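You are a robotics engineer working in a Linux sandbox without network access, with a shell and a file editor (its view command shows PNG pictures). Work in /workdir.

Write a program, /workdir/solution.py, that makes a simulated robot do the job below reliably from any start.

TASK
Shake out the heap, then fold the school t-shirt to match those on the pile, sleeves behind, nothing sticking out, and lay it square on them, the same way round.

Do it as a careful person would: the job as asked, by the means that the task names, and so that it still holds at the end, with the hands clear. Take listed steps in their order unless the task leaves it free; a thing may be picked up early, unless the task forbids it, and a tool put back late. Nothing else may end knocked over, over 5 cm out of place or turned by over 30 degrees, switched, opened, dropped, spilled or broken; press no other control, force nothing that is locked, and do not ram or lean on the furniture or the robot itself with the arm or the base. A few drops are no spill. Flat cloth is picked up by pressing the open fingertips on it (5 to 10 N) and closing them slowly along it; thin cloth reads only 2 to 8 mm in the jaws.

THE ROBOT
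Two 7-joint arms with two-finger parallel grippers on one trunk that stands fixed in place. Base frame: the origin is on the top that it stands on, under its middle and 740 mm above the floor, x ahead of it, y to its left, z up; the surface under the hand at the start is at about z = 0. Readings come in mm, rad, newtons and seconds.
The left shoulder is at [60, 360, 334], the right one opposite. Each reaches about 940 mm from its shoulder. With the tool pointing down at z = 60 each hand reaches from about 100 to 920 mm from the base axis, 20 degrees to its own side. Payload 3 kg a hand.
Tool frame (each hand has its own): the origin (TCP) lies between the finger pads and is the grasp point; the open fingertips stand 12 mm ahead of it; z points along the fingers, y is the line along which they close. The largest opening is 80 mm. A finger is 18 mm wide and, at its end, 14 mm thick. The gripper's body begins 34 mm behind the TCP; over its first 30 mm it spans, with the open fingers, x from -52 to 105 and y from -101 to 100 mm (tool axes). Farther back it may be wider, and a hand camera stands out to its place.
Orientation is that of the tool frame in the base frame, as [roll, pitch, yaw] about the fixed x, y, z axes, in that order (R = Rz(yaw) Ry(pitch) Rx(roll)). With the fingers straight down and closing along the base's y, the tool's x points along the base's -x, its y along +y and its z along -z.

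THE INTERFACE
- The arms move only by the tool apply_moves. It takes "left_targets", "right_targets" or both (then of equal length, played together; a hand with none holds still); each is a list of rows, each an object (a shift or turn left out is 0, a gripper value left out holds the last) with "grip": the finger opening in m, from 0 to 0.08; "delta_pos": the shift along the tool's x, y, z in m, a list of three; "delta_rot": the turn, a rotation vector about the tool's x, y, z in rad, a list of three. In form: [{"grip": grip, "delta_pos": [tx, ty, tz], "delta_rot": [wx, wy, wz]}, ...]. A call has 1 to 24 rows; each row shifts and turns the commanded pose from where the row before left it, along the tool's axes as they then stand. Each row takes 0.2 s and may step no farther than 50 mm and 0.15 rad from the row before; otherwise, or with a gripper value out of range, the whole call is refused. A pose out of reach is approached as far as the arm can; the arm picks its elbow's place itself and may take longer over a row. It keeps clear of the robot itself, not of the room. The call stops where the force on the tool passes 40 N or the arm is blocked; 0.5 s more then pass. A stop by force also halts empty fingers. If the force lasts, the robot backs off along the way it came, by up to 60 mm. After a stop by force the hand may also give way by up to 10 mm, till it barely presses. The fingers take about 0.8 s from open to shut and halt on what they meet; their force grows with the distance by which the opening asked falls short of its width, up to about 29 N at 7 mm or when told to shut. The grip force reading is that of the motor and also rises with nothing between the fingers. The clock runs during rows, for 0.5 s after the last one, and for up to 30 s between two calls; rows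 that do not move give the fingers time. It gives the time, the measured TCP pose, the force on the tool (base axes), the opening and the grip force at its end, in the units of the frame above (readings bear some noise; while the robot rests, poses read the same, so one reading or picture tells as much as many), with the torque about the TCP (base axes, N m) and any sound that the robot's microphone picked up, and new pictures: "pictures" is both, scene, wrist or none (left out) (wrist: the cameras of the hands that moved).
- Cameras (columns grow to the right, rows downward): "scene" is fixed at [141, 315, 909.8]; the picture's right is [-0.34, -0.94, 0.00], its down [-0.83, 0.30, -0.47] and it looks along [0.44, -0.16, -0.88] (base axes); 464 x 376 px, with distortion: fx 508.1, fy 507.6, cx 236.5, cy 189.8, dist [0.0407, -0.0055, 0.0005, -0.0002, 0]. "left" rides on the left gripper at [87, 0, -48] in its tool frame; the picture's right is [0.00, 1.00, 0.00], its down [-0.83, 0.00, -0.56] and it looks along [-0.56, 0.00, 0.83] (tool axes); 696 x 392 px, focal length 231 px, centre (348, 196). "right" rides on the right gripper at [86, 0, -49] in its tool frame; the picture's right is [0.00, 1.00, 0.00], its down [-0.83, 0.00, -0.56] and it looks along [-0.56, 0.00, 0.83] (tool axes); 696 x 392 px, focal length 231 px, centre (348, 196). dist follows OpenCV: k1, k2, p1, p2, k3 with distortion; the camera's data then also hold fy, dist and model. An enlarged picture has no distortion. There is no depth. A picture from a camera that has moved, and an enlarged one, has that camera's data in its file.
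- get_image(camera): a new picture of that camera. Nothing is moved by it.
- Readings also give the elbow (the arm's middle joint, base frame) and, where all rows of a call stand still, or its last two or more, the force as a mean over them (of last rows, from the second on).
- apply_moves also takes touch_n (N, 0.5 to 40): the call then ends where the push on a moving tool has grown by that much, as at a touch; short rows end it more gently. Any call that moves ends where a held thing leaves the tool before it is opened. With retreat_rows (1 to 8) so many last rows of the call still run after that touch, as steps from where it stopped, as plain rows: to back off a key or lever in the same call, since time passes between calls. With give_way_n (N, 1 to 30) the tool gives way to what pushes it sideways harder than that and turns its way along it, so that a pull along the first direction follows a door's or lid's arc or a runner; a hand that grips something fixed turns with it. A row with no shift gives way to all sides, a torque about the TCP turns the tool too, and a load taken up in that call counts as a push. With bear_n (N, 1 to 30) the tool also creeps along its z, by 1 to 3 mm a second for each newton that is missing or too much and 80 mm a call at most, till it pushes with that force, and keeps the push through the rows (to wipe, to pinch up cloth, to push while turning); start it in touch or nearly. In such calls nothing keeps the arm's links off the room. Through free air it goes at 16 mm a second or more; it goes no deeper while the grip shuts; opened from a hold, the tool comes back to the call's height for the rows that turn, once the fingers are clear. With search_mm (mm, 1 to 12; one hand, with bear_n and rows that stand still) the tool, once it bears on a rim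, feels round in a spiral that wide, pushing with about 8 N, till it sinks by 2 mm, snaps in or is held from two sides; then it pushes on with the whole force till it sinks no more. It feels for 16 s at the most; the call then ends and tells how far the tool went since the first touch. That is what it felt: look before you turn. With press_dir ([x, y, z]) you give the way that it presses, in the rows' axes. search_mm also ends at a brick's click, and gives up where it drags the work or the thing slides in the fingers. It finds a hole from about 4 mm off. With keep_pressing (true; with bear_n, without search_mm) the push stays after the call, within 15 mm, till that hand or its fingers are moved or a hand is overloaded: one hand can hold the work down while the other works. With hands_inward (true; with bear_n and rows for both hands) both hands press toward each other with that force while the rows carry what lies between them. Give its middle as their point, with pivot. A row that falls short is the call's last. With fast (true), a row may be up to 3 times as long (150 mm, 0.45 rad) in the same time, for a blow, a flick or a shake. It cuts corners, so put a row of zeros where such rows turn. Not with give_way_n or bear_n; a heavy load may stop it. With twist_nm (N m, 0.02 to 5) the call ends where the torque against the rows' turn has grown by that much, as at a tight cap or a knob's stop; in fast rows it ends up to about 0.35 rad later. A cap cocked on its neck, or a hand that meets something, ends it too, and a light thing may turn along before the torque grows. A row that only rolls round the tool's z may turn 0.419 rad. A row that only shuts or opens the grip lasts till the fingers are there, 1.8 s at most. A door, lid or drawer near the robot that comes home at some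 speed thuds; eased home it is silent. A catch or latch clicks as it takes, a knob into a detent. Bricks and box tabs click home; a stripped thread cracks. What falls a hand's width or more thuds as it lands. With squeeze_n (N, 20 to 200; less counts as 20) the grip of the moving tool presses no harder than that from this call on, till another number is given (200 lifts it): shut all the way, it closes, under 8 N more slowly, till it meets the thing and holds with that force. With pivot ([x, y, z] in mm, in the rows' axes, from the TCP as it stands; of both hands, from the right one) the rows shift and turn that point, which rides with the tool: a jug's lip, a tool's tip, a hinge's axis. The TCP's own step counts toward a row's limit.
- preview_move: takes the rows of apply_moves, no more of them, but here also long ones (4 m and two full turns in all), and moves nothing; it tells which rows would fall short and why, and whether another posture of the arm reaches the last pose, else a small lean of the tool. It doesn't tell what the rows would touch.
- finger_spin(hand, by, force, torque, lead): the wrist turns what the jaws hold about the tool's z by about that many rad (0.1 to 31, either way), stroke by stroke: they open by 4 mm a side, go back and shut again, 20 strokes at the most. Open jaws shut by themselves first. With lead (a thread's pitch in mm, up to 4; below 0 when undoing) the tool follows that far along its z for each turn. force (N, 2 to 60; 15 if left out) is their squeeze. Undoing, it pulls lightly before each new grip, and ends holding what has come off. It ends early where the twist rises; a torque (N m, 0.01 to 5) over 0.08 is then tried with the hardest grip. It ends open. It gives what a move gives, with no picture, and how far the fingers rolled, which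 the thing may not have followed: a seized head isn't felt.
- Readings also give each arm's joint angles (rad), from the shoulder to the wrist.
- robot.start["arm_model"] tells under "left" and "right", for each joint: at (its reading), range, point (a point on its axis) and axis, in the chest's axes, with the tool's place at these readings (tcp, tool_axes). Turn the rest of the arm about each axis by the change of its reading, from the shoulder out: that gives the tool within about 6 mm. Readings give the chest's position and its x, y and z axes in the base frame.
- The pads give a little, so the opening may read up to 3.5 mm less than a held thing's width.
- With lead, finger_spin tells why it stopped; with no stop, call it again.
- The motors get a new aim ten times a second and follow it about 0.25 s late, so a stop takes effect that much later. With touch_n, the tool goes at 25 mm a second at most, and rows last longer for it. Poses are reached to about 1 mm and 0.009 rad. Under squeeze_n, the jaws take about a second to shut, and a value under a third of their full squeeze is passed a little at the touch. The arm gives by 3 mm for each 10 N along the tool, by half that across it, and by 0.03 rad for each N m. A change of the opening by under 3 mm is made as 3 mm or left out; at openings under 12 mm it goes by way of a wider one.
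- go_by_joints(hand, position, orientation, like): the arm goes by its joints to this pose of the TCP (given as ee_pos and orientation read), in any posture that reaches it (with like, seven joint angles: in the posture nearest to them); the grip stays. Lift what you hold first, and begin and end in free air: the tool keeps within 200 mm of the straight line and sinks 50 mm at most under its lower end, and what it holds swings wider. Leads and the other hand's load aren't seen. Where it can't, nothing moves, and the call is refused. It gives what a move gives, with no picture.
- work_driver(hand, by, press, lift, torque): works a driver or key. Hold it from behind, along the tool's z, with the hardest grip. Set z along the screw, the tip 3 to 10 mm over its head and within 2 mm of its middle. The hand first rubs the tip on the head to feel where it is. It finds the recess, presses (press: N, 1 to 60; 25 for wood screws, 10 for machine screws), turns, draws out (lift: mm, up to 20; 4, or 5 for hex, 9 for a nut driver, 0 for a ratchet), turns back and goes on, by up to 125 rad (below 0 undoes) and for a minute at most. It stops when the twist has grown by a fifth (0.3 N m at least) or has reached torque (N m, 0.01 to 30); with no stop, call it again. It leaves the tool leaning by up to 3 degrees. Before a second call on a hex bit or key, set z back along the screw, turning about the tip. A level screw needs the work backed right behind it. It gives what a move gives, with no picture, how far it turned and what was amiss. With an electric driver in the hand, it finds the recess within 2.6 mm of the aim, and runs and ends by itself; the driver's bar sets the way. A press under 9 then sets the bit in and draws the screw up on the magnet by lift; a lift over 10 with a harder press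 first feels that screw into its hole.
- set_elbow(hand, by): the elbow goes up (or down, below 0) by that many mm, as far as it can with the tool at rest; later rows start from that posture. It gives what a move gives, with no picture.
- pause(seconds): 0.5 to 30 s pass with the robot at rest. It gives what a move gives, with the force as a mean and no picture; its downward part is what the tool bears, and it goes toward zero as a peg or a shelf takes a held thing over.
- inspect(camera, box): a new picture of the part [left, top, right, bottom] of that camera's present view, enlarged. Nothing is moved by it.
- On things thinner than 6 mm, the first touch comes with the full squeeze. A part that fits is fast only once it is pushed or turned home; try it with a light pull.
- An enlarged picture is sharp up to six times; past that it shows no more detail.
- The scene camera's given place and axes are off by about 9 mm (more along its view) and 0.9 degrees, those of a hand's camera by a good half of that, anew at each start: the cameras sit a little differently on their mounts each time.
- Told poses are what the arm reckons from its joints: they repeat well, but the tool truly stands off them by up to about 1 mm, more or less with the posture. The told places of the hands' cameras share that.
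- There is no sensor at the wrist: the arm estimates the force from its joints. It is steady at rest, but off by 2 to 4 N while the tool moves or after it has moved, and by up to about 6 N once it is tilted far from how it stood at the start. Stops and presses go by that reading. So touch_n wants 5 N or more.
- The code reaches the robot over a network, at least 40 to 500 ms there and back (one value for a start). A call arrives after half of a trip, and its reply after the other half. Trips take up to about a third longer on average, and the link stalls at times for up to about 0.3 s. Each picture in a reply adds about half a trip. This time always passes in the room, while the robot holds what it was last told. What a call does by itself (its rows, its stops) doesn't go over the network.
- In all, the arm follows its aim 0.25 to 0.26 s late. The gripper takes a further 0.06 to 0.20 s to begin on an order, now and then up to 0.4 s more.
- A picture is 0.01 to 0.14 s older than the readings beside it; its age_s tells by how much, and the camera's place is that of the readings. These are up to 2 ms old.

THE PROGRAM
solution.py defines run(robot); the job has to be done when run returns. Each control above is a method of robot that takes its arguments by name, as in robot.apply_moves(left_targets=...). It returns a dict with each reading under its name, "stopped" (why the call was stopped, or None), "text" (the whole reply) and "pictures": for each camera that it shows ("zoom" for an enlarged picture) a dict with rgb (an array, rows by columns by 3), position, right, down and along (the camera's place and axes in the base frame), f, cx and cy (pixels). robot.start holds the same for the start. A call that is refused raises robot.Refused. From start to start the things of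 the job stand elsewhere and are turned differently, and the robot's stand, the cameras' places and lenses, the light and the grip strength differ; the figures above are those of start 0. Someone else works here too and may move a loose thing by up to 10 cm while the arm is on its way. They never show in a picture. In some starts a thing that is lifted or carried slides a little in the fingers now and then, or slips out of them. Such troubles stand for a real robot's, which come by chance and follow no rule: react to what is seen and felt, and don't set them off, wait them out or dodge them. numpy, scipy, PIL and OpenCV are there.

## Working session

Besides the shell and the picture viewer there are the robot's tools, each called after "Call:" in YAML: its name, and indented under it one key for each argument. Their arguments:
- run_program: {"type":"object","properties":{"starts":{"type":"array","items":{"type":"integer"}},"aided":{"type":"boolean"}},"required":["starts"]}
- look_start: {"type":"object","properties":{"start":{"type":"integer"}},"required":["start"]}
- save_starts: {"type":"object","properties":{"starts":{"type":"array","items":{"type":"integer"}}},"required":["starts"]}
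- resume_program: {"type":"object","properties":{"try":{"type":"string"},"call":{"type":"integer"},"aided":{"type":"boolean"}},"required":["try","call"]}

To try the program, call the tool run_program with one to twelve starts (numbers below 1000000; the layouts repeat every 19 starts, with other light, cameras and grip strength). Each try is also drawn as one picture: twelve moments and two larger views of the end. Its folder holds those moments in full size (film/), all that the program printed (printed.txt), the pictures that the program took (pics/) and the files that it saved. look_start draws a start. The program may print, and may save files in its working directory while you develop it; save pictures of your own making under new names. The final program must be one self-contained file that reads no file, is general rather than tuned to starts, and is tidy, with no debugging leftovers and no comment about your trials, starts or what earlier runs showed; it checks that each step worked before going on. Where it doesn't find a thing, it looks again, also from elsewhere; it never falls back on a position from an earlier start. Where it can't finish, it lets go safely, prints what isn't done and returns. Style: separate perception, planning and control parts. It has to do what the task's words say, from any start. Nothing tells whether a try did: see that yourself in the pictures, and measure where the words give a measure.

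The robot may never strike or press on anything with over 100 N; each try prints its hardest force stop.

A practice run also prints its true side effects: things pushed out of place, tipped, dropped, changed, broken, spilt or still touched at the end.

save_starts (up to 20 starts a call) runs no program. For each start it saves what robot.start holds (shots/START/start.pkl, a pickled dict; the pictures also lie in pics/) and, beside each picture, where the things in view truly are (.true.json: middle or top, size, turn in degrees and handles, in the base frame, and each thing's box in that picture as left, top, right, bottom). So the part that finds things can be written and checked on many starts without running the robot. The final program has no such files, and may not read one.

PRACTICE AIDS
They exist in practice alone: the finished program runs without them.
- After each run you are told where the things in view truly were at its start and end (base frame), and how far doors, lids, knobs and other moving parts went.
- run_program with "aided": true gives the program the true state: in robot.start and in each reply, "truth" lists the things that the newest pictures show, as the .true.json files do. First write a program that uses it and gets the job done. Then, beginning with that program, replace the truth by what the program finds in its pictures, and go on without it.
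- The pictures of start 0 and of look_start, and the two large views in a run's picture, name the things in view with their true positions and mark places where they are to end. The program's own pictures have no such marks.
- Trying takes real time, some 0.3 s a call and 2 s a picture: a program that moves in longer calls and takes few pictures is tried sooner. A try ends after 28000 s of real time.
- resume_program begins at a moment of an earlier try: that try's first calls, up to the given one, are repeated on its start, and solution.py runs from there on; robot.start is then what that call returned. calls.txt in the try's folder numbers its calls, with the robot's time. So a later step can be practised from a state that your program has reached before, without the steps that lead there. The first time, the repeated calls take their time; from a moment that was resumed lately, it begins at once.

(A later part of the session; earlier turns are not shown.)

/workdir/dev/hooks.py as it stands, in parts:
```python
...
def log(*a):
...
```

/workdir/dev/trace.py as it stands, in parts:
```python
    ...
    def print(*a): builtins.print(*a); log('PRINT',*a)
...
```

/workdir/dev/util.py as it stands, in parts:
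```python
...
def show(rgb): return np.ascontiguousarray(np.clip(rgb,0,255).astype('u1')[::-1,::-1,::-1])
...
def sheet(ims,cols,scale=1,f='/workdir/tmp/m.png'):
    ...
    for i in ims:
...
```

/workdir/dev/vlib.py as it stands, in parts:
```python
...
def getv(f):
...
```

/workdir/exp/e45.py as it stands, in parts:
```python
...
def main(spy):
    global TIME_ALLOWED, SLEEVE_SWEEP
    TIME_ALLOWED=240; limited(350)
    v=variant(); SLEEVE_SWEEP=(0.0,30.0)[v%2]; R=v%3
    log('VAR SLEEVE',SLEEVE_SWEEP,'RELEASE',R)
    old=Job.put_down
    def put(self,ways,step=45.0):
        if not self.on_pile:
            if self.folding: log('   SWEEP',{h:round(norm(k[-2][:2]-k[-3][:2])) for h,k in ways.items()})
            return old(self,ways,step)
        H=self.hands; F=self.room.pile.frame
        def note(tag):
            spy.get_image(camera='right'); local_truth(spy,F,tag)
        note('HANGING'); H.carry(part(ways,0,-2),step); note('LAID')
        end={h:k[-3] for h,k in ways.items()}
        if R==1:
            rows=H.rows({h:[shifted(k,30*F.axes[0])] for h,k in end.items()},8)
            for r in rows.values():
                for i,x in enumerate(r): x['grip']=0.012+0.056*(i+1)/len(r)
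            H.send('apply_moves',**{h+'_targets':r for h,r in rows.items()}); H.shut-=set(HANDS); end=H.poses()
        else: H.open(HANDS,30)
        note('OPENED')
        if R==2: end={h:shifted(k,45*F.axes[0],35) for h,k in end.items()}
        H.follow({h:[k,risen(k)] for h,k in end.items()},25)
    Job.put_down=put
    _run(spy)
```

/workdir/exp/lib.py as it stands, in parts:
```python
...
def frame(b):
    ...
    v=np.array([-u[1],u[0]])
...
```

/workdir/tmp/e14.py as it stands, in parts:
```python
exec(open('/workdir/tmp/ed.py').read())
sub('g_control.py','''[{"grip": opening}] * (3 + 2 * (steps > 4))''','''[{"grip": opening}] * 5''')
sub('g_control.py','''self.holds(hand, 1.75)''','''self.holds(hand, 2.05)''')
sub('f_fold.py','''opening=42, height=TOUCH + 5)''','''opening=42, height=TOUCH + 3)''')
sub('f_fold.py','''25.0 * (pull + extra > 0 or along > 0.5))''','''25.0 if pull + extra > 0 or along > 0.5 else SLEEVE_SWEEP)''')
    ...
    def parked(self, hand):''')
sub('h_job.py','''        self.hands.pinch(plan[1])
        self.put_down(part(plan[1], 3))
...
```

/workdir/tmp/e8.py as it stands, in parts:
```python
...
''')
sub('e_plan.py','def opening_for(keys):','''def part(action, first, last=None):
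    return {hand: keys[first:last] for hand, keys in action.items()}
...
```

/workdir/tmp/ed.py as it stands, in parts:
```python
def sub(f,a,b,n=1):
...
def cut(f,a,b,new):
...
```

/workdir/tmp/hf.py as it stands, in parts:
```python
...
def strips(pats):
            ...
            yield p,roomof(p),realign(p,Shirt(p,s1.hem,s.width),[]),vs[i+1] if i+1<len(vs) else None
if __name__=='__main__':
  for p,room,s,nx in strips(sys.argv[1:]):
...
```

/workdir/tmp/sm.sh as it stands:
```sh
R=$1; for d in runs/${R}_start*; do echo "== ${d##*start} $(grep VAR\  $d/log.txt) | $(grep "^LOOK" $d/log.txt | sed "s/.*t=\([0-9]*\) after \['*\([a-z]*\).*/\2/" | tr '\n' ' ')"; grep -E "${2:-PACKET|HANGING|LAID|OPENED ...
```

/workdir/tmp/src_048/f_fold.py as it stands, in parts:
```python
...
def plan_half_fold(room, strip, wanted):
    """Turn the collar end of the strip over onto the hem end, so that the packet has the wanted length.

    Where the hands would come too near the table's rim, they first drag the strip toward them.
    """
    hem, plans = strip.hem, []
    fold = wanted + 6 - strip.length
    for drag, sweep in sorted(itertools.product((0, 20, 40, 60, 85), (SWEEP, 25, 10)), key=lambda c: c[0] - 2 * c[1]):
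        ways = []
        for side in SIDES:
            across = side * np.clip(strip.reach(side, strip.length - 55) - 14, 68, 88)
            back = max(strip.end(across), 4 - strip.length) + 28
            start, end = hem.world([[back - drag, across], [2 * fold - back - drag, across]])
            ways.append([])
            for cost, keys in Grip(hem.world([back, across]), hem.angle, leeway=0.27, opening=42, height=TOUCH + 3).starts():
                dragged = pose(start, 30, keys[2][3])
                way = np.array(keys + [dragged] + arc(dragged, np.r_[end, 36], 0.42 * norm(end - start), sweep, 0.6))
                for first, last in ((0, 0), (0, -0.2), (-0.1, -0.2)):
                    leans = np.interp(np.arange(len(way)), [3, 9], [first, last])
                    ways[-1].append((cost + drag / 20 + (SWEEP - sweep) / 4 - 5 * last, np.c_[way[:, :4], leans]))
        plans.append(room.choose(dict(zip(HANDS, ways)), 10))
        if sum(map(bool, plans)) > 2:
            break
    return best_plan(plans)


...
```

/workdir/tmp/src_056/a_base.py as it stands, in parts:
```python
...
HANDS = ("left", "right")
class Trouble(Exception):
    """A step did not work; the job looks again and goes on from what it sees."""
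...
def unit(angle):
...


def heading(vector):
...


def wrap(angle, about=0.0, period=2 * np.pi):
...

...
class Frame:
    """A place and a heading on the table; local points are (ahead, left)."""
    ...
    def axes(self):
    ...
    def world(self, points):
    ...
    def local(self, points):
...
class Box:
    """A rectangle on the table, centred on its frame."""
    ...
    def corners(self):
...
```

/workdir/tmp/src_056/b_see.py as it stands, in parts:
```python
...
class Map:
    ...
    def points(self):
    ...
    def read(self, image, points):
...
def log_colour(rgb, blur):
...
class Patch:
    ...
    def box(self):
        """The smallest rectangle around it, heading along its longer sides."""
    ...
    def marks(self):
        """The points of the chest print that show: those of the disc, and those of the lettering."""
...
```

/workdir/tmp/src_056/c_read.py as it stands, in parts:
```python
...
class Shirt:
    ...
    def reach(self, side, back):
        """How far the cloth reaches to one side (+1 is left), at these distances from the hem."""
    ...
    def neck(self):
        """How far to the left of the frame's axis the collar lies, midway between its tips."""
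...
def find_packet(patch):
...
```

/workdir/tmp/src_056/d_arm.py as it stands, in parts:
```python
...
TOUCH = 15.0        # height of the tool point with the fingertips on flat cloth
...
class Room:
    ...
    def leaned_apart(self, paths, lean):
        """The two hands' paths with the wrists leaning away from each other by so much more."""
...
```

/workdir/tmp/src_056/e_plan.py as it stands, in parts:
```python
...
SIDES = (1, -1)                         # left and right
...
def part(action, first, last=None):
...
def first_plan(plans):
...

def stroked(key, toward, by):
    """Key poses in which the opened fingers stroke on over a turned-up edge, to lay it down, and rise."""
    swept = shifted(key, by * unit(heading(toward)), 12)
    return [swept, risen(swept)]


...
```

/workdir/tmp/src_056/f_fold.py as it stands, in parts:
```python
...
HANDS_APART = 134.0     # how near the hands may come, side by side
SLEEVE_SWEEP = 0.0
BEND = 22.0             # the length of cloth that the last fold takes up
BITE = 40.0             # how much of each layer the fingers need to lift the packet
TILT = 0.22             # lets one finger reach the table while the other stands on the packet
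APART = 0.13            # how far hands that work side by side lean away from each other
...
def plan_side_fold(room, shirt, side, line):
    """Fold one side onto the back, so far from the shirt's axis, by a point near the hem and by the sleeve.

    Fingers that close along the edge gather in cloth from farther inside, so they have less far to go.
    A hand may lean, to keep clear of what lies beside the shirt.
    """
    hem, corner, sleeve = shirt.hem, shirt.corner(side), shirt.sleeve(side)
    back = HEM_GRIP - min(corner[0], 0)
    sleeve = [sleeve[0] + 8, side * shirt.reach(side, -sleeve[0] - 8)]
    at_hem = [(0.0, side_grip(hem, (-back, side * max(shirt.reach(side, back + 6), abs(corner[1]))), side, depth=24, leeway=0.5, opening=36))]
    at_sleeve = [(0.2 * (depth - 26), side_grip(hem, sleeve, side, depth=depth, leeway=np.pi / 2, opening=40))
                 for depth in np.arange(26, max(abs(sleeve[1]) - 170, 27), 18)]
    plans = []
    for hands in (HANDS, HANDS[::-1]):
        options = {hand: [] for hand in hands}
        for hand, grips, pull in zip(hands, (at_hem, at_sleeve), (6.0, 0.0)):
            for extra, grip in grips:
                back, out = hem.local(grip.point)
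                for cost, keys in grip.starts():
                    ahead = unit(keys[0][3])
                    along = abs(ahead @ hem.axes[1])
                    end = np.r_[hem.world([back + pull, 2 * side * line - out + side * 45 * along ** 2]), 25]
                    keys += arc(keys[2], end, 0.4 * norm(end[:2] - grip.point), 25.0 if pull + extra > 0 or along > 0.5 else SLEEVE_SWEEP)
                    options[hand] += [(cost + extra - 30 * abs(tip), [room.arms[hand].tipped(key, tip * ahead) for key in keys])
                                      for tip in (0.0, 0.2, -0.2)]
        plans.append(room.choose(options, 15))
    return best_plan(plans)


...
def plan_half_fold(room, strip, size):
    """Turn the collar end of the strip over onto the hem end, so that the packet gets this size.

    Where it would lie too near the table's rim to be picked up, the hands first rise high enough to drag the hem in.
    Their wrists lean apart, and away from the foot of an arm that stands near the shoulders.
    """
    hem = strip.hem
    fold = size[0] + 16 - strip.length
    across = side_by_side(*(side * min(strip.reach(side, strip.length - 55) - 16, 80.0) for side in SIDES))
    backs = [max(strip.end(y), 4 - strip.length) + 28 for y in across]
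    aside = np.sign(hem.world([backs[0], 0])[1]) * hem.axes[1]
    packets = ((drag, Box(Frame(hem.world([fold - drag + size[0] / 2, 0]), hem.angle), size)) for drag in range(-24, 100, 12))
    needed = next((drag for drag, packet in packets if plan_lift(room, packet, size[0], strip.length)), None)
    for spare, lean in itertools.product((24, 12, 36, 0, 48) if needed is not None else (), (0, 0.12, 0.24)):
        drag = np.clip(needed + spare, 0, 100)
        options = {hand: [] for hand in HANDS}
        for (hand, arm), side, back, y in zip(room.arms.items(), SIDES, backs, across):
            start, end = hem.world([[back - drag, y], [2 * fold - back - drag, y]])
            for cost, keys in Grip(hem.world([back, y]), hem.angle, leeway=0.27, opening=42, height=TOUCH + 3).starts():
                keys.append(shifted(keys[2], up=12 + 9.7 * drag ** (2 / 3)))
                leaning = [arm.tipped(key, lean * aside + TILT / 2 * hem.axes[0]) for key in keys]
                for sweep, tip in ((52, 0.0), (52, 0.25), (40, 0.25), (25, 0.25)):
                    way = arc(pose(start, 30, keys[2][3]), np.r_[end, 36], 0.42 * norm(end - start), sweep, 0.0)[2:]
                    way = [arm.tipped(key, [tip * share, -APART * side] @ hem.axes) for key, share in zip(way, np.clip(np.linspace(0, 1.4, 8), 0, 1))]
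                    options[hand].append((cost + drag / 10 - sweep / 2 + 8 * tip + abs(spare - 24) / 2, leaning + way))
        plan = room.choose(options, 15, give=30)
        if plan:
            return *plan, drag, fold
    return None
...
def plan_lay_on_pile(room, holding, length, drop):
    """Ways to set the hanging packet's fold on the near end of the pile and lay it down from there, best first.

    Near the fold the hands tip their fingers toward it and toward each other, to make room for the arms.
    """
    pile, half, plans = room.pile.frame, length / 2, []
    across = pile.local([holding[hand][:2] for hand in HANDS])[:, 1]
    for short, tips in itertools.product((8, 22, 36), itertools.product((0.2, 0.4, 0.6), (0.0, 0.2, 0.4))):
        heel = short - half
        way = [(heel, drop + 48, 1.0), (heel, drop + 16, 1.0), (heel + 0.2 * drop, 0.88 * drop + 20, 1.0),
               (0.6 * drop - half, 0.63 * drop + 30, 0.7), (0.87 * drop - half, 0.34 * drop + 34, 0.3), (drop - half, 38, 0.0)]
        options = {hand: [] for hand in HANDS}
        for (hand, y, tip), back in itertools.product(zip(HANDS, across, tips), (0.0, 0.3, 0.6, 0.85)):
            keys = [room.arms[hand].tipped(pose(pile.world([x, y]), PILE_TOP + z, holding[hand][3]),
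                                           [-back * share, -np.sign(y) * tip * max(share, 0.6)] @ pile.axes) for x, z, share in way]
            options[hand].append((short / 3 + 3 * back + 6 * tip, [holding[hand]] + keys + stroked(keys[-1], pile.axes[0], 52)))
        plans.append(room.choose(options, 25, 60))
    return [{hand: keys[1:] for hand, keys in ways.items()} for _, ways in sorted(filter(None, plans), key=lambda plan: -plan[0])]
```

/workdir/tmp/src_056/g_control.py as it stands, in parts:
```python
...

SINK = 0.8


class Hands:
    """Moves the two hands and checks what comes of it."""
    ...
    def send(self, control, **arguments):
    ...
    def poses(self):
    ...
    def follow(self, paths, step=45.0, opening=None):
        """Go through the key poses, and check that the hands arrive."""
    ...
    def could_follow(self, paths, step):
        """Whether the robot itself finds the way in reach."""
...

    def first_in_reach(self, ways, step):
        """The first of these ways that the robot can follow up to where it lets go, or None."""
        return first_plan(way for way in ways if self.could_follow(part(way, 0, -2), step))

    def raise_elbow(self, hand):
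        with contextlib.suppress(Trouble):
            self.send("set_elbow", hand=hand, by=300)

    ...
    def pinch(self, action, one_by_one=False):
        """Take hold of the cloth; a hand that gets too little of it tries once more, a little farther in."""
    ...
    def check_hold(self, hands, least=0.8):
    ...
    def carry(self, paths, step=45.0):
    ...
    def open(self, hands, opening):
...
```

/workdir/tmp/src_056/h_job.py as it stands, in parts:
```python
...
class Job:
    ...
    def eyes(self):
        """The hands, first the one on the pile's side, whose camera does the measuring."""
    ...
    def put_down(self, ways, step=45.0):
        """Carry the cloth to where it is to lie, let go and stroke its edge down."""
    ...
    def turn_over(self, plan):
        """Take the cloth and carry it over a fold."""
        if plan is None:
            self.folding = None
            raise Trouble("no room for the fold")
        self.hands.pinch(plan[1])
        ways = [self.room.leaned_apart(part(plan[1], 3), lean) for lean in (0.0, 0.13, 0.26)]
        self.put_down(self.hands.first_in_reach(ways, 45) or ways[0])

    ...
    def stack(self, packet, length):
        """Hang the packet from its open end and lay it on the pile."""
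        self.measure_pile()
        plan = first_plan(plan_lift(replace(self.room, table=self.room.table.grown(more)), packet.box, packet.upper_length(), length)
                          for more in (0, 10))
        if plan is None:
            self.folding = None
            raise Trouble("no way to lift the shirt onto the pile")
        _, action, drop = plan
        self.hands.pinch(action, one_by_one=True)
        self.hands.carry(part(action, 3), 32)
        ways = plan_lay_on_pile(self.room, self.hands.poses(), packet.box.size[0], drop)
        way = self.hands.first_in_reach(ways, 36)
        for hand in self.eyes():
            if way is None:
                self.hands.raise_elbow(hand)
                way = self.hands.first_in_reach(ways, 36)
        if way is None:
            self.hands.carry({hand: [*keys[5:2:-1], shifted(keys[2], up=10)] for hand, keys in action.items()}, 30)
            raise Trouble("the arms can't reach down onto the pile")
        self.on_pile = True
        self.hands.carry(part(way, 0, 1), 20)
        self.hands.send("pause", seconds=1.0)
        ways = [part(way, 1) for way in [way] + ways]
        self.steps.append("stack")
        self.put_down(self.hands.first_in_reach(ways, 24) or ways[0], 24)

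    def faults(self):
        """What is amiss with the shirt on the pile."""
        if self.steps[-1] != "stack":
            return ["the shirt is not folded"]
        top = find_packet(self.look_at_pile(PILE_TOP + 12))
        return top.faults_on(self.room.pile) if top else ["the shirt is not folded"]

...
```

```bash
cd /workdir; python - <<'E'
exec(open('/workdir/tmp/hf.py').read().split("if __name__")[0])
for p,room,s,nx in strips(['056_*']):
    L=open('runs/'+p.name.replace('_','_start').split('/')[0]+'/log.txt').read()
    print(p.name,L.split('VAR SLEEVE')[1][:5],'strip top',p.d['truth']['shirt']['top_z'],'packet top',nx.d['truth']['shirt']['top_z'],s.hem.local(p.C[2:,:2]).round().tolist())
E
cat > tmp/e1.py <<'E'
exec(open('/workdir/tmp/ed.py').read())
sub('f_fold.py',"fold = size[0] + 16 - strip.length","fold = size[0] - strip.length")
sub('f_fold.py',"side * min(strip.reach(side, strip.length - 55) - 16, 80.0) for side in SIDES","side * min(strip.reach(side, strip.length - 55) - 13, side * strip.neck() + 80) for side in SIDES")
sub('f_fold.py',"leeway=0.27, opening=42, height=TOUCH + 3)","leeway=0, opening=42, height=TOUCH + 4)")
E
python tmp/e1.py; python tmp/hf.py '056_*' '055_*'
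```

```text
056_103/v08  30.0 strip top 37.0 packet top 37.0 [[-298.0, -12.0], [-330.0, -44.0]]
056_104/v06  30.0 strip top 31.0 packet top 40.0 [[-349.0, -24.0], [-311.0, -40.0]]
056_105/v06  30.0 strip top 39.0 packet top 44.0 [[-340.0, -12.0], [-316.0, -29.0]]
056_107/v07  30.0 strip top 41.0 packet top 36.0 [[-322.0, -4.0], [-314.0, -47.0]]
056_89/v07  0.0  strip top 38.0 packet top 39.0 [[-326.0, -75.0], [-346.0, 0.0]]
056_90/v07  30.0 strip top 35.0 packet top 43.0 [[-327.0, 17.0], [-333.0, -37.0]]
056_91/v08  30.0 strip top 33.0 packet top 46.0 [[-319.0, 34.0], [-326.0, -29.0]]
056_92/v07  0.0  strip top 40.0 packet top 38.0 [[-309.0, 15.0], [-297.0, -22.0]]
056_94/v06  0.0  strip top 35.0 packet top 40.0 [[-321.0, 27.0], [-306.0, -29.0]]
056_95/v06  0.0  strip top 38.0 packet top 43.0 [[-322.0, 36.0], [-309.0, -22.0]]
056_97/v09  0.0  strip top 49.0 packet top 47.0 [[-282.0, -47.0], [-302.0, 6.0]]
056_98/v06  0.0  strip top 35.0 packet top 37.0 [[-299.0, -64.0], [-297.0, -11.0]]
056_103/v08 merit 31 drag 96 ang 0.08 | l [53.8 79.8] off 0.00 ls [-0.05, 0.1] sw 52 [-0.28, 0.04] | r [ 41.8 -73.2] off 0.00 ls [-0.06, -0.09] sw 40 [-0.28, -0.02] neck 5
056_104/v06 merit 36 drag 72 ang 0.03 | l [53.4 77.4] off 0.00 ls [-0.07, 0.09] sw 52 [-0.28, -0.0] | r [ 43.4 -77.9] off 0.00 ls [-0.06, -0.09] sw 52 [-0.28, -0.03] neck -1
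056_105/v06 merit 41 drag 72 ang 0.04 | l [54.2 76.5] off 0.00 ls [-0.07, 0.09] sw 52 [-0.06, -0.11] | r [ 41.  -77.1] off 0.00 ls [-0.06, -0.09] sw 52 [-0.28, -0.03] neck -4
056_107/v07 merit 32 drag 84 ang 0.08 | l [49.7 72.5] off 0.00 ls [-0.04, 0.1] sw 52 [-0.09, -0.1] | r [ 42.6 -75.3] off 0.00 ls [-0.07, -0.09] sw 52 [-0.28, 0.0] neck 0
056_89/v07 merit 39 drag 72 ang -0.17 | l [51.8 78.9] off 0.00 ls [-0.08, 0.08] sw 52 [-0.28, -0.02] | r [ 44.1 -77.5] off 0.00 ls [-0.02, -0.11] sw 52 [-0.09, 0.09] neck 0
056_90/v07 merit 38 drag 72 ang 0.00 | l [46.3 70.2] off 0.00 ls [-0.07, 0.09] sw 52 [-0.28, 0.0] | r [ 44.7 -79.5] off 0.00 ls [-0.06, -0.09] sw 52 [-0.28, -0.03] neck -10
056_91/v08 merit 30 drag 84 ang 0.02 | l [44.6 75.5] off 0.00 ls [-0.06, 0.09] sw 52 [-0.28, 0.01] | r [ 40.2 -72.7] off 0.00 ls [-0.05, -0.1] sw 52 [-0.28, -0.04] neck -4
056_92/v07 merit 39 drag 72 ang 0.06 | l [50.1 82.4] off 0.00 ls [-0.06, 0.09] sw 52 [-0.07, -0.11] | r [ 42.2 -75. ] off 0.00 ls [-0.06, -0.09] sw 52 [-0.28, -0.01] neck 5
056_94/v06 merit 39 drag 60 ang 0.00 | l [50.6 76.6] off 0.00 ls [-0.07, 0.08] sw 52 [-0.28, -0.01] | r [ 43.4 -75.4] off 0.00 ls [-0.06, -0.09] sw 52 [-0.28, -0.03] neck 1
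056_95/v06 merit 38 drag 72 ang 0.07 | l [50.4 72.7] off 0.00 ls [-0.06, 0.09] sw 52 [-0.07, -0.11] | r [ 43.8 -78. ] off 0.00 ls [-0.06, -0.09] sw 52 [-0.28, -0.02] neck -7
056_97/v09 merit 33 drag 72 ang 0.04 | l [51.1 91. ] off 0.00 ls [-0.06, 0.09] sw 52 [-0.07, -0.11] | r [ 48.3 -65.9] off 0.00 ls [-0.05, -0.1] sw 52 [-0.28, -0.04] neck 14
056_98/v06 merit 29 drag 84 ang 0.03 | l [48.6 71.6] off 0.00 ls [-0.06, 0.09] sw 52 [-0.28, 0.01] | r [ 42.  -78.7] off 0.00 ls [-0.05, -0.1] sw 52 [-0.28, -0.04] neck -8
055_76/v07 merit 42 drag 60 ang -0.01 | l [49.3 78.3] off 0.00 ls [-0.07, 0.09] sw 52 [-0.28, -0.0] | r [ 45.  -81.7] off 0.00 ls [-0.06, -0.09] sw 52 [-0.28, -0.03] neck -2
055_79/v06 merit 30 drag 84 ang 0.09 | l [45.  72.3] off 0.00 ls [0.05, 0.15] sw 52 [-0.07, -0.11] | r [ 40.9 -73.5] off 0.00 ls [-0.16, -0.03] sw 52 [-0.28, -0.04] neck -1
055_80/v08 merit 44 drag 60 ang -0.15 | l [44.2 80.6] off 0.00 ls [-0.07, 0.09] sw 52 [-0.28, -0.01] | r [ 43.8 -77.3] off 0.00 ls [-0.02, -0.11] sw 52 [-0.09, 0.1] neck 3
055_81/v06 merit 41 drag 48 ang 0.08 | l [54.2 80.7] off 0.00 ls [-0.06, 0.09] sw 52 [-0.06, -0.11] | r [ 40.2 -79.3] off 0.00 ls [-0.06, -0.09] sw 40 [-0.28, -0.01] neck 1
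055_82/v06 merit 44 drag 60 ang -0.02 | l [48.9 73.8] off 0.00 ls [-0.06, 0.09] sw 52 [-0.28, 0.01] | r [ 44.1 -85. ] off 0.00 ls [-0.05, -0.1] sw 52 [-0.28, -0.02] neck -6
055_83/v07 merit 45 drag 60 ang -0.10 | l [54.2 79.2] off 0.00 ls [-0.07, 0.08] sw 52 [-0.28, -0.01] | r [ 43.1 -77. ] off 0.00 ls [-0.03, -0.11] sw 52 [-0.28, -0.06] neck -1
055_84/v08 merit 45 drag 60 ang 0.02 | l [49.3 80.6] off 0.00 ls [-0.05, 0.1] sw 52 [-0.28, 0.03] | r [ 47.5 -77.8] off 0.00 ls [-0.05, -0.1] sw 52 [-0.28, -0.02] neck 2
055_85/v06 merit 32 drag 48 ang 0.00 | l [46.3 73.5] off 0.00 ls [-0.06, 0.09] sw 52 [-0.28, 0.0] | r [ 32.  -60.5] off 0.00 ls [-0.05, -0.1] sw 40 [-0.28, -0.03] neck -6
055_86/v09 merit 39 drag 60 ang -0.02 | l [46.9 77.3] off 0.00 ls [-0.07, 0.08] sw 52 [-0.28, -0.01] | r [ 35.6 -70.8] off 0.00 ls [-0.05, -0.1] sw 52 [-0.28, -0.04] neck -3
055_88/v08 merit 39 drag 48 ang -0.05 | l [50.  77.2] off 0.00 ls [-0.05, 0.1] sw 52 [-0.28, 0.03] | r [ 40.3 -73.1] off 0.00 ls [-0.04, -0.1] sw 52 [-0.28, -0.03] neck 3
055_93/v06 merit 46 drag 48 ang -0.08 | l [58.1 76. ] off 0.00 ls [-0.06, 0.09] sw 52 [-0.28, 0.01] | r [ 40. -79.] off 0.00 ls [-0.03, -0.1] sw 52 [-0.28, -0.04] neck -2
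```

```bash
cd /workdir; cat > tmp/e1.py <<'E'
exec(open('/workdir/tmp/ed.py').read())
sub('f_fold.py',"lean * aside + TILT / 2 * hem.axes[0])","lean * aside + [TILT / 2, -APART * side] @ hem.axes)")
E
python tmp/e1.py; python tmp/hf.py '056_*' | cut -c1-60; python - <<'E'
exec(open('/workdir/tmp/hf.py').read().split("if __name__")[0])
ims=[]
for p,room,s,nx in strips(['056_*']):
    r=plan_half_fold(room,s,np.array([223,187.])); im=show(p.rgb*1.25)
    for h,k in r[1].items():
        for x in (0,-42):
            cv2.polylines(im,[px(p.plan,Box(Frame(k[2,:2]+(x+7*np.sign(x+1))*s.hem.axes[0],s.hem.angle),np.array([14,18.])).corners())],True,(0,0,255),1)
    c=px(p.plan,s.hem.world([70-s.length,0])).astype(int); im=np.ascontiguousarray(im[c[1]-80:c[1]+100,c[0]-120:c[0]+120]); cv2.putText(im,p.name,(4,16),0,0.5,(0,0,0),2); ims.append(im)
sheet(ims,4,1.7)
E
```

```text
056_103/v08 merit 18 drag 96 ang 0.08 | l [53.8 79.8] off 0.
056_104/v06 merit 25 drag 72 ang 0.03 | l [53.4 77.4] off 0.
056_105/v06 merit 28 drag 72 ang 0.04 | l [54.2 76.5] off 0.
056_107/v07 merit 31 drag 84 ang 0.08 | l [49.7 72.5] off 0.
056_89/v07 merit 35 drag 72 ang -0.17 | l [51.8 78.9] off 0.
056_90/v07 merit 25 drag 72 ang 0.00 | l [46.3 70.2] off 0.0
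056_91/v08 merit 27 drag 84 ang 0.02 | l [44.6 75.5] off 0.0
056_92/v07 merit 26 drag 72 ang 0.06 | l [50.1 82.4] off 0.0
056_94/v06 merit 26 drag 60 ang 0.00 | l [50.6 76.6] off 0.0
056_95/v06 merit 25 drag 72 ang 0.07 | l [50.4 72.7] off 0.0
056_97/v09 merit 33 drag 72 ang 0.04 | l [51.1 91. ] off 0.0
056_98/v06 merit 27 drag 84 ang 0.03 | l [48.6 71.6] off 0.0
```

View /workdir/tmp/m.png

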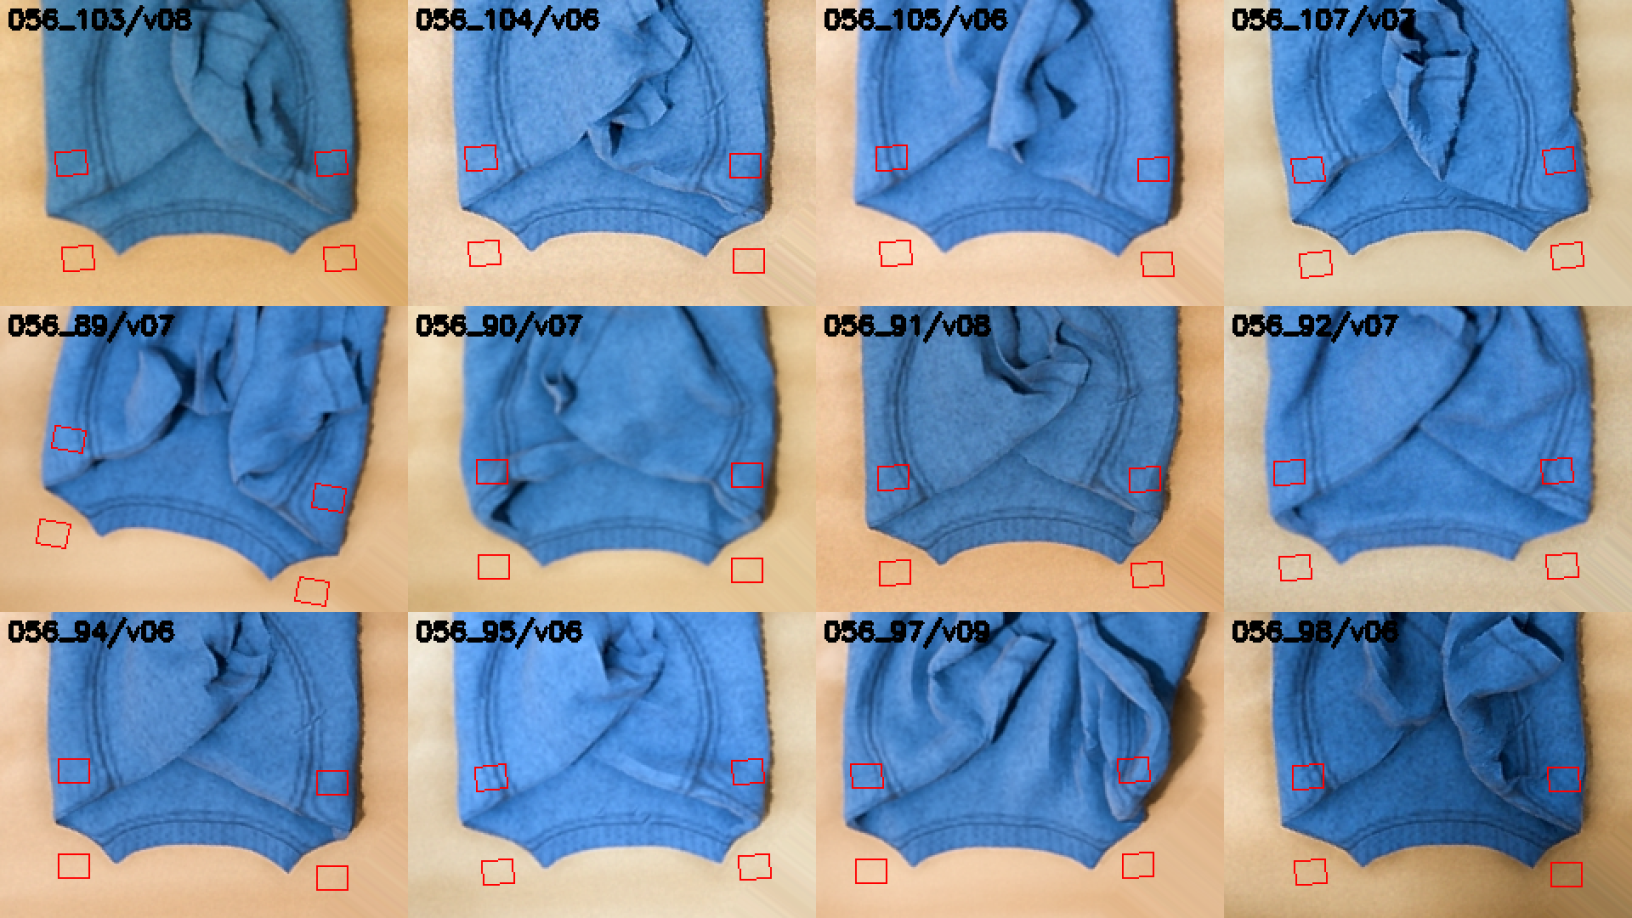

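```bash
cd /workdir; cat > tmp/e1.py <<'E'
exec(open('/workdir/tmp/ed.py').read())
sub('f_fold.py',"lean * aside + [TILT / 2, -APART * side] @ hem.axes)","lean * aside + TILT / 2 * hem.axes[0])")
sub('f_fold.py',"strip.length - 55) - 13,","strip.length - 55) - 14,")
sub('f_fold.py',"SLEEVE_SWEEP = 0.0\n","")
sub('f_fold.py',", 25.0 if pull + extra > 0 or along > 0.5 else SLEEVE_SWEEP)",", 25.0)")
sub('g_control.py',"SINK = 0.8\n\n\n","")
sub('g_control.py',"-SINK]","-0.8]")
sub('e_plan.py',"def stroked(key, toward, by):","def stroked(key, toward, by, up=12.0):")
sub('e_plan.py',"unit(heading(toward)), 12)","unit(heading(toward)), up)")
sub('f_fold.py',"stroked(keys[-1], pile.axes[0], 52)","stroked(keys[-1], pile.axes[0], 45, 35)")
sub('f_fold.py',"(short / 3 + 3 * back","(short / 5 + 3 * back")
cut('g_control.py',"    def first_in_reach","    def raise_elbow",'''    def first_in_reach(self, ways, step, last=None):
        """The first of these ways that the robot can follow, up to a key pose, or None."""
        return first_plan(way for way in ways if self.could_follow(part(way, 0, last), step))

''')
sub('h_job.py',"self.hands.first_in_reach(ways, 45)","self.hands.first_in_reach(ways, 45, -2)")
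cut('h_job.py',"        _, action, drop = plan\n","    def faults(self)",'''        _, action, drop = plan
        self.hands.pinch(action, one_by_one=True)
        self.hands.carry(part(action, 3, 6), 32)
        ways = [self.room.leaned_apart(part(action, 6), lean) for lean in (0.2, 0.33, 0.1, 0.0)]
        self.hands.carry(self.hands.first_in_reach(ways, 32) or ways[0], 32)
        self.lay_on_pile(plan_lay_on_pile(self.room, self.hands.poses(), packet.box.size[0], drop))

    def lay_on_pile(self, ways):
        way = self.hands.first_in_reach(ways, 30, -2)
        for hand in self.eyes():
            if way is None:
                self.hands.raise_elbow(hand)
                way = self.hands.first_in_reach(ways, 30, -2)
        if way is None:
            raise Trouble("the arms can't reach down onto the pile")
        with contextlib.suppress(Trouble):
            self.hands.follow(part(way, 0, 1), 30)
        self.hands.send("pause", seconds=1.0)
        self.hands.check_hold(HANDS)
        self.on_pile = True
        self.steps.append("stack")
        ways = [part(way, 1) for way in [way] + ways]
        self.put_down(self.hands.first_in_reach(ways, 24, -2) or ways[0], 24)

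''')
E
python tmp/e1.py; cat > tmp/feat.py <<'E'
exec(open('/workdir/dev/vlib.py').read())
def feats(p):
    q=find_packet(p)
    if not q: return None
    ring=q.box.frame.local(p.ring); L,W=q.box.size
    out=[]
    for s in SIDES:
        e=s*ring[(s*ring[:,1]>0.25*W)&(np.abs(ring[:,0])<0.42*L),1]; out.append((s*ring[:,1]).max()-np.median(e))
    disc,letters=p.marks(); d=q.box.frame.local(disc); ev=np.sqrt(np.linalg.eigvalsh(np.cov(d.T)))*2
    l=q.box.frame.local(letters); l=l[np.abs(l-np.median(l,0)).max(-1)<60]; w,v=np.linalg.eigh(np.cov(l.T)); la=wrap(heading(v[:,1])-np.pi/2,0,np.pi)
    lum=log_colour(p.rgb,1.5)[...,2]; inner=(p.depths>10)&~ndimage.binary_dilation(log_colour(p.rgb,1)[...,0]>np.median(log_colour(p.rgb,1)[...,0][p.mask])+0.6,iterations=6)
    loc=q.box.frame.local(p.plan.points()); inner&=(loc[...,0]<q.disc[0]+55)&(np.abs(loc[...,1]-q.disc[1])<70)&(loc[...,0]>q.disc[0]-80)
    dark=np.median(lum[inner])-lum[inner]
    return f"size {q.box.size} exc {q.excess:.0f} sides {np.round(out)} disc {q.disc} r {ev} letters {la:.2f} off {l.mean(0)-q.disc} fill {p.area/q.box.size.prod():.2f} dark {(dark>0.2).sum()} {(dark>0.35).sum()}"
if __name__=='__main__':
  for pat in sys.argv[2:]:
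    for f in sorted(glob.glob(f'/workdir/runs/{pat}/v*.pkl')):
        p=getv(f); st=p.d['steps']
        if sys.argv[1]=='table' and p.d['kind']=='look' and st[-1:]==['fold'] and p.area<60000 or sys.argv[1]=='pile' and p.d['kind']!='look' and st[-1:]==['stack'] or sys.argv[1]=='ref' and p.d['kind']!='look' and not st: print(p.name,feats(p))
E
python tmp/feat.py table '055_*' '056_*'; python tmp/feat.py ref '056_*'; python tmp/feat.py pile '055_*' '056_*'
```

```text
055_76/v08 size [229.8 214.4] exc 5 sides [2. 3.] disc [-12.5   3.6] r [24.7 28. ] letters 0.05 off [-42.5   1.8] fill 0.95 dark 12 0
055_79/v07 size [194.7 186.6] exc 3 sides [4. 2.] disc [ 7.3 -4.1] r [22.3 29.1] letters -0.05 off [-44.6   4.8] fill 0.98 dark 897 235
055_80/v09 size [223.6 195.7] exc 8 sides [ 7. 11.] disc [-5.5  8.9] r [23.9 28.9] letters -0.02 off [-44.8   4.5] fill 0.96 dark 495 234
055_81/v07 size [230.  183.2] exc 10 sides [5. 5.] disc [ 1.3 -4.9] r [23.  29.2] letters 0.13 off [-45.1  -1.6] fill 0.96 dark 1170 341
055_82/v07 size [222.7 195.3] exc 8 sides [4. 4.] disc [-4.9 -6. ] r [24.8 28.2] letters -0.04 off [-44.3   4.5] fill 0.97 dark 383 178
055_83/v08 size [216.7 176.5] exc 8 sides [10.  7.] disc [-11.1  -4. ] r [26.8 29.6] letters 0.05 off [-41.   -1.6] fill 0.97 dark 832 11
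055_84/v09 size [230.3 192.3] exc 9 sides [7. 4.] disc [-7.3 11.5] r [24.4 29.6] letters -0.04 off [-43.2   2.8] fill 0.96 dark 211 0
055_84/v11 None
055_85/v07 size [211.3 188.4] exc 6 sides [12.  6.] disc [-2.3 -3. ] r [22.  27.1] letters 0.04 off [-40.9   3. ] fill 0.93 dark 774 393
055_86/v10 None
055_88/v09 size [224.1 179.9] exc 7 sides [8. 3.] disc [1.3 1.8] r [26.7 29.9] letters 0.01 off [-45.5   5.3] fill 0.96 dark 37 0
055_93/v07 size [203.1 191.8] exc 10 sides [1. 4.] disc [-7.3 -5.3] r [26.2 30.7] letters -0.02 off [-42.9   6.6] fill 0.99 dark 414 104
056_103/v09 size [227.4 175.2] exc 9 sides [7. 5.] disc [-2.5  5.1] r [25.3 29.9] letters 0.02 off [-45.9  -0.7] fill 0.96 dark 95 0
056_103/v11 None
056_104/v07 size [221.3 189.1] exc 8 sides [2. 1.] disc [-6.5 -0.2] r [24.1 29.9] letters 0.12 off [-44.    2.6] fill 0.97 dark 454 348
056_105/v07 size [219.7 191.5] exc 7 sides [6. 5.] disc [-11.3 -17.3] r [26.6 28.8] letters 0.04 off [-44.4   8.2] fill 0.96 dark 459 294
056_107/v08 size [237.2 185.1] exc 9 sides [4. 9.] disc [ 1.7 -5.7] r [28.2 28.8] letters -0.00 off [-44.5   9.2] fill 0.94 dark 307 66
056_89/v08 size [232.8 189.8] exc 10 sides [8. 7.] disc [3.7 8.2] r [21.8 29.6] letters 0.05 off [-46.9   2.1] fill 0.94 dark 658 122
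056_90/v08 size [210.5 191.3] exc 14 sides [5. 3.] disc [5.5 3.2] r [27.3 29.1] letters 0.04 off [-43.5   4.9] fill 0.96 dark 396 125
056_91/v09 size [229.7 191.4] exc 10 sides [5. 3.] disc [8.6 4.3] r [27.  29.3] letters 0.01 off [-43.6   3.7] fill 0.95 dark 368 216
056_91/v11 None
056_92/v08 size [233.4 194.7] exc 2 sides [1. 2.] disc [-12.6   9.5] r [24.1 28.4] letters 0.15 off [-42.    0.5] fill 0.97 dark 224 0
056_92/v10 None
056_94/v07 size [221.6 185.6] exc 7 sides [1. 2.] disc [-4.2  1.9] r [28.1 29.5] letters 0.02 off [-46.    0.5] fill 0.96 dark 204 50
056_95/v07 size [219.4 194.1] exc 8 sides [4. 2.] disc [-12.9  -9.6] r [22.1 28.1] letters -1.34 off [-18.5  11.5] fill 0.96 dark 331 196
056_95/v09 None
056_97/v10 size [237.7 221.2] exc 8 sides [ 3. 17.] disc [ 1.4 16. ] r [23.  25.2] letters 0.22 off [-41.9  -3. ] fill 0.88 dark 2126 1250
056_98/v07 size [223.5 190.8] exc 4 sides [1. 6.] disc [ 8.7 -0.1] r [25.4 28.1] letters 0.07 off [-43.8   1.7] fill 0.95 dark 443 208
056_103/v00 size [213.5 177.3] exc 5 sides [1. 1.] disc [-13.4   1.5] r [29.5 29.9] letters -0.00 off [-45.8   2.5] fill 0.96 dark 1 0
056_104/v00 size [216.8 180.3] exc 4 sides [2. 2.] disc [-13.5   1.8] r [28.2 28.4] letters -0.00 off [-46.1   3.9] fill 0.96 dark 0 0
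056_105/v00 size [215.2 178.8] exc 4 sides [2. 2.] disc [-13.4   2. ] r [28.2 28.3] letters -0.01 off [-45.9   3.9] fill 0.96 dark 0 0
056_107/v00 size [216.1 179.6] exc 4 sides [2. 2.] disc [-13.5   1.5] r [27.9 28. ] letters -0.01 off [-46.1   5.3] fill 0.96 dark 0 0
056_89/v00 size [214.9 179.3] exc 4 sides [2. 1.] disc [-14.3   1.5] r [28.5 28.8] letters -0.00 off [-46.1   3.7] fill 0.96 dark 0 0
056_90/v00 size [211.3 175.3] exc 4 sides [2. 1.] disc [-13.    1.8] r [28.  28.3] letters -0.01 off [-45.1   3.9] fill 0.96 dark 15 0
056_91/v00 size [214.4 178.2] exc 5 sides [2. 2.] disc [-13.5   1.7] r [29.3 29.9] letters -0.01 off [-46.   3.] fill 0.96 dark 0 0
056_92/v00 size [214.9 178.5] exc 4 sides [2. 1.] disc [-13.5   1.8] r [27.7 27.9] letters -0.01 off [-45.8   5.1] fill 0.96 dark 0 0
056_94/v00 size [213.4 177.6] exc 4 sides [2. 2.] disc [-13.5   1.8] r [28.6 28.9] letters -0.01 off [-45.6   3.7] fill 0.96 dark 0 0
056_95/v00 size [213.9 177.4] exc 5 sides [2. 1.] disc [-12.8   1.7] r [27.3 27.5] letters -0.01 off [-45.6   5.2] fill 0.96 dark 0 0
056_97/v00 size [213.3 176.9] exc 4 sides [2. 1.] disc [-13.1   1.8] r [28.3 28.5] letters -0.01 off [-45.5   3.4] fill 0.96 dark 1 0
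056_98/v00 size [213.3 178.2] exc 5 sides [2. 2.] disc [-14.    1.8] r [28.2 28.4] letters -0.01 off [-45.8   4.2] fill 0.97 dark 1 0
055_76/v10 size [230.5 217.4] exc 6 sides [2. 2.] disc [-7.9  2.6] r [26.4 29. ] letters 0.04 off [-44.3   3.2] fill 0.94 dark 598 247
055_79/v09 size [208.2 180.5] exc 5 sides [6. 2.] disc [ 6.6 -2.1] r [23.2 28. ] letters -0.06 off [-42.5   8.4] fill 0.96 dark 1617 1119
055_80/v11 size [228.6 205.2] exc 7 sides [ 8. 15.] disc [ 8.1 12.9] r [24.2 30.2] letters -0.18 off [-43.7   5.9] fill 0.93 dark 355 155
055_81/v09 size [247.2 196.5] exc 3 sides [3. 4.] disc [35.1 -3. ] r [26.3 29.9] letters 0.15 off [-45.4   2.1] fill 0.91 dark 573 179
055_82/v09 size [224.4 198.6] exc 2 sides [3. 2.] disc [22.2 -7.9] r [28.7 29.6] letters -0.02 off [-45.9   5.3] fill 0.96 dark 2 0
055_83/v10 size [219.2 184.2] exc 10 sides [5. 5.] disc [ 2.8 -6.6] r [27.7 30.8] letters 0.04 off [-46.2   2. ] fill 0.97 dark 254 6
055_85/v09 size [211.9 191.3] exc 11 sides [8. 3.] disc [-0.6 -5.7] r [21.7 28.6] letters 0.03 off [-41.1   3. ] fill 0.94 dark 1314 529
055_88/v11 size [244.3 188.9] exc 6 sides [1. 3.] disc [56.3  0.9] r [27.5 29.8] letters 0.02 off [-45.1   4.9] fill 0.94 dark 553 8
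055_93/v09 size [238.1 194.6] exc 11 sides [6. 1.] disc [ 3.1 -2.7] r [23.8 28.3] letters -0.34 off [-39.5   3.8] fill 0.93 dark 569 365
056_104/v09 size [231.8 196.5] exc 9 sides [3. 2.] disc [14.7 -0.7] r [27.2 29.9] letters -0.01 off [-45.9   2.8] fill 0.96 dark 71 0
056_105/v09 size [208.  204.8] exc 8 sides [12. 16.] disc [ -4.8 -13.5] r [20.9 29.1] letters 0.04 off [-40.1   4.3] fill 0.93 dark 998 450
056_107/v10 size [231.7 190.7] exc 8 sides [7. 5.] disc [ 20.1 -10.8] r [27.2 28.8] letters 0.04 off [-46.   7.] fill 0.92 dark 244 0
056_89/v10 size [219.2 189.9] exc 11 sides [ 4. 14.] disc [1.3 7.8] r [25.  29.4] letters 0.02 off [-46.   3.] fill 0.95 dark 360 92
056_90/v10 size [206.5 193.2] exc 6 sides [4. 1.] disc [9.7 6.5] r [27.5 27.7] letters 0.10 off [-42.9   1.9] fill 0.95 dark 745 146
056_94/v09 size [207.8 185.4] exc 7 sides [1. 4.] disc [4.6 1.3] r [25.7 29.9] letters 0.11 off [-43.6   0.5] fill 0.97 dark 1414 792
056_97/v12 None
```

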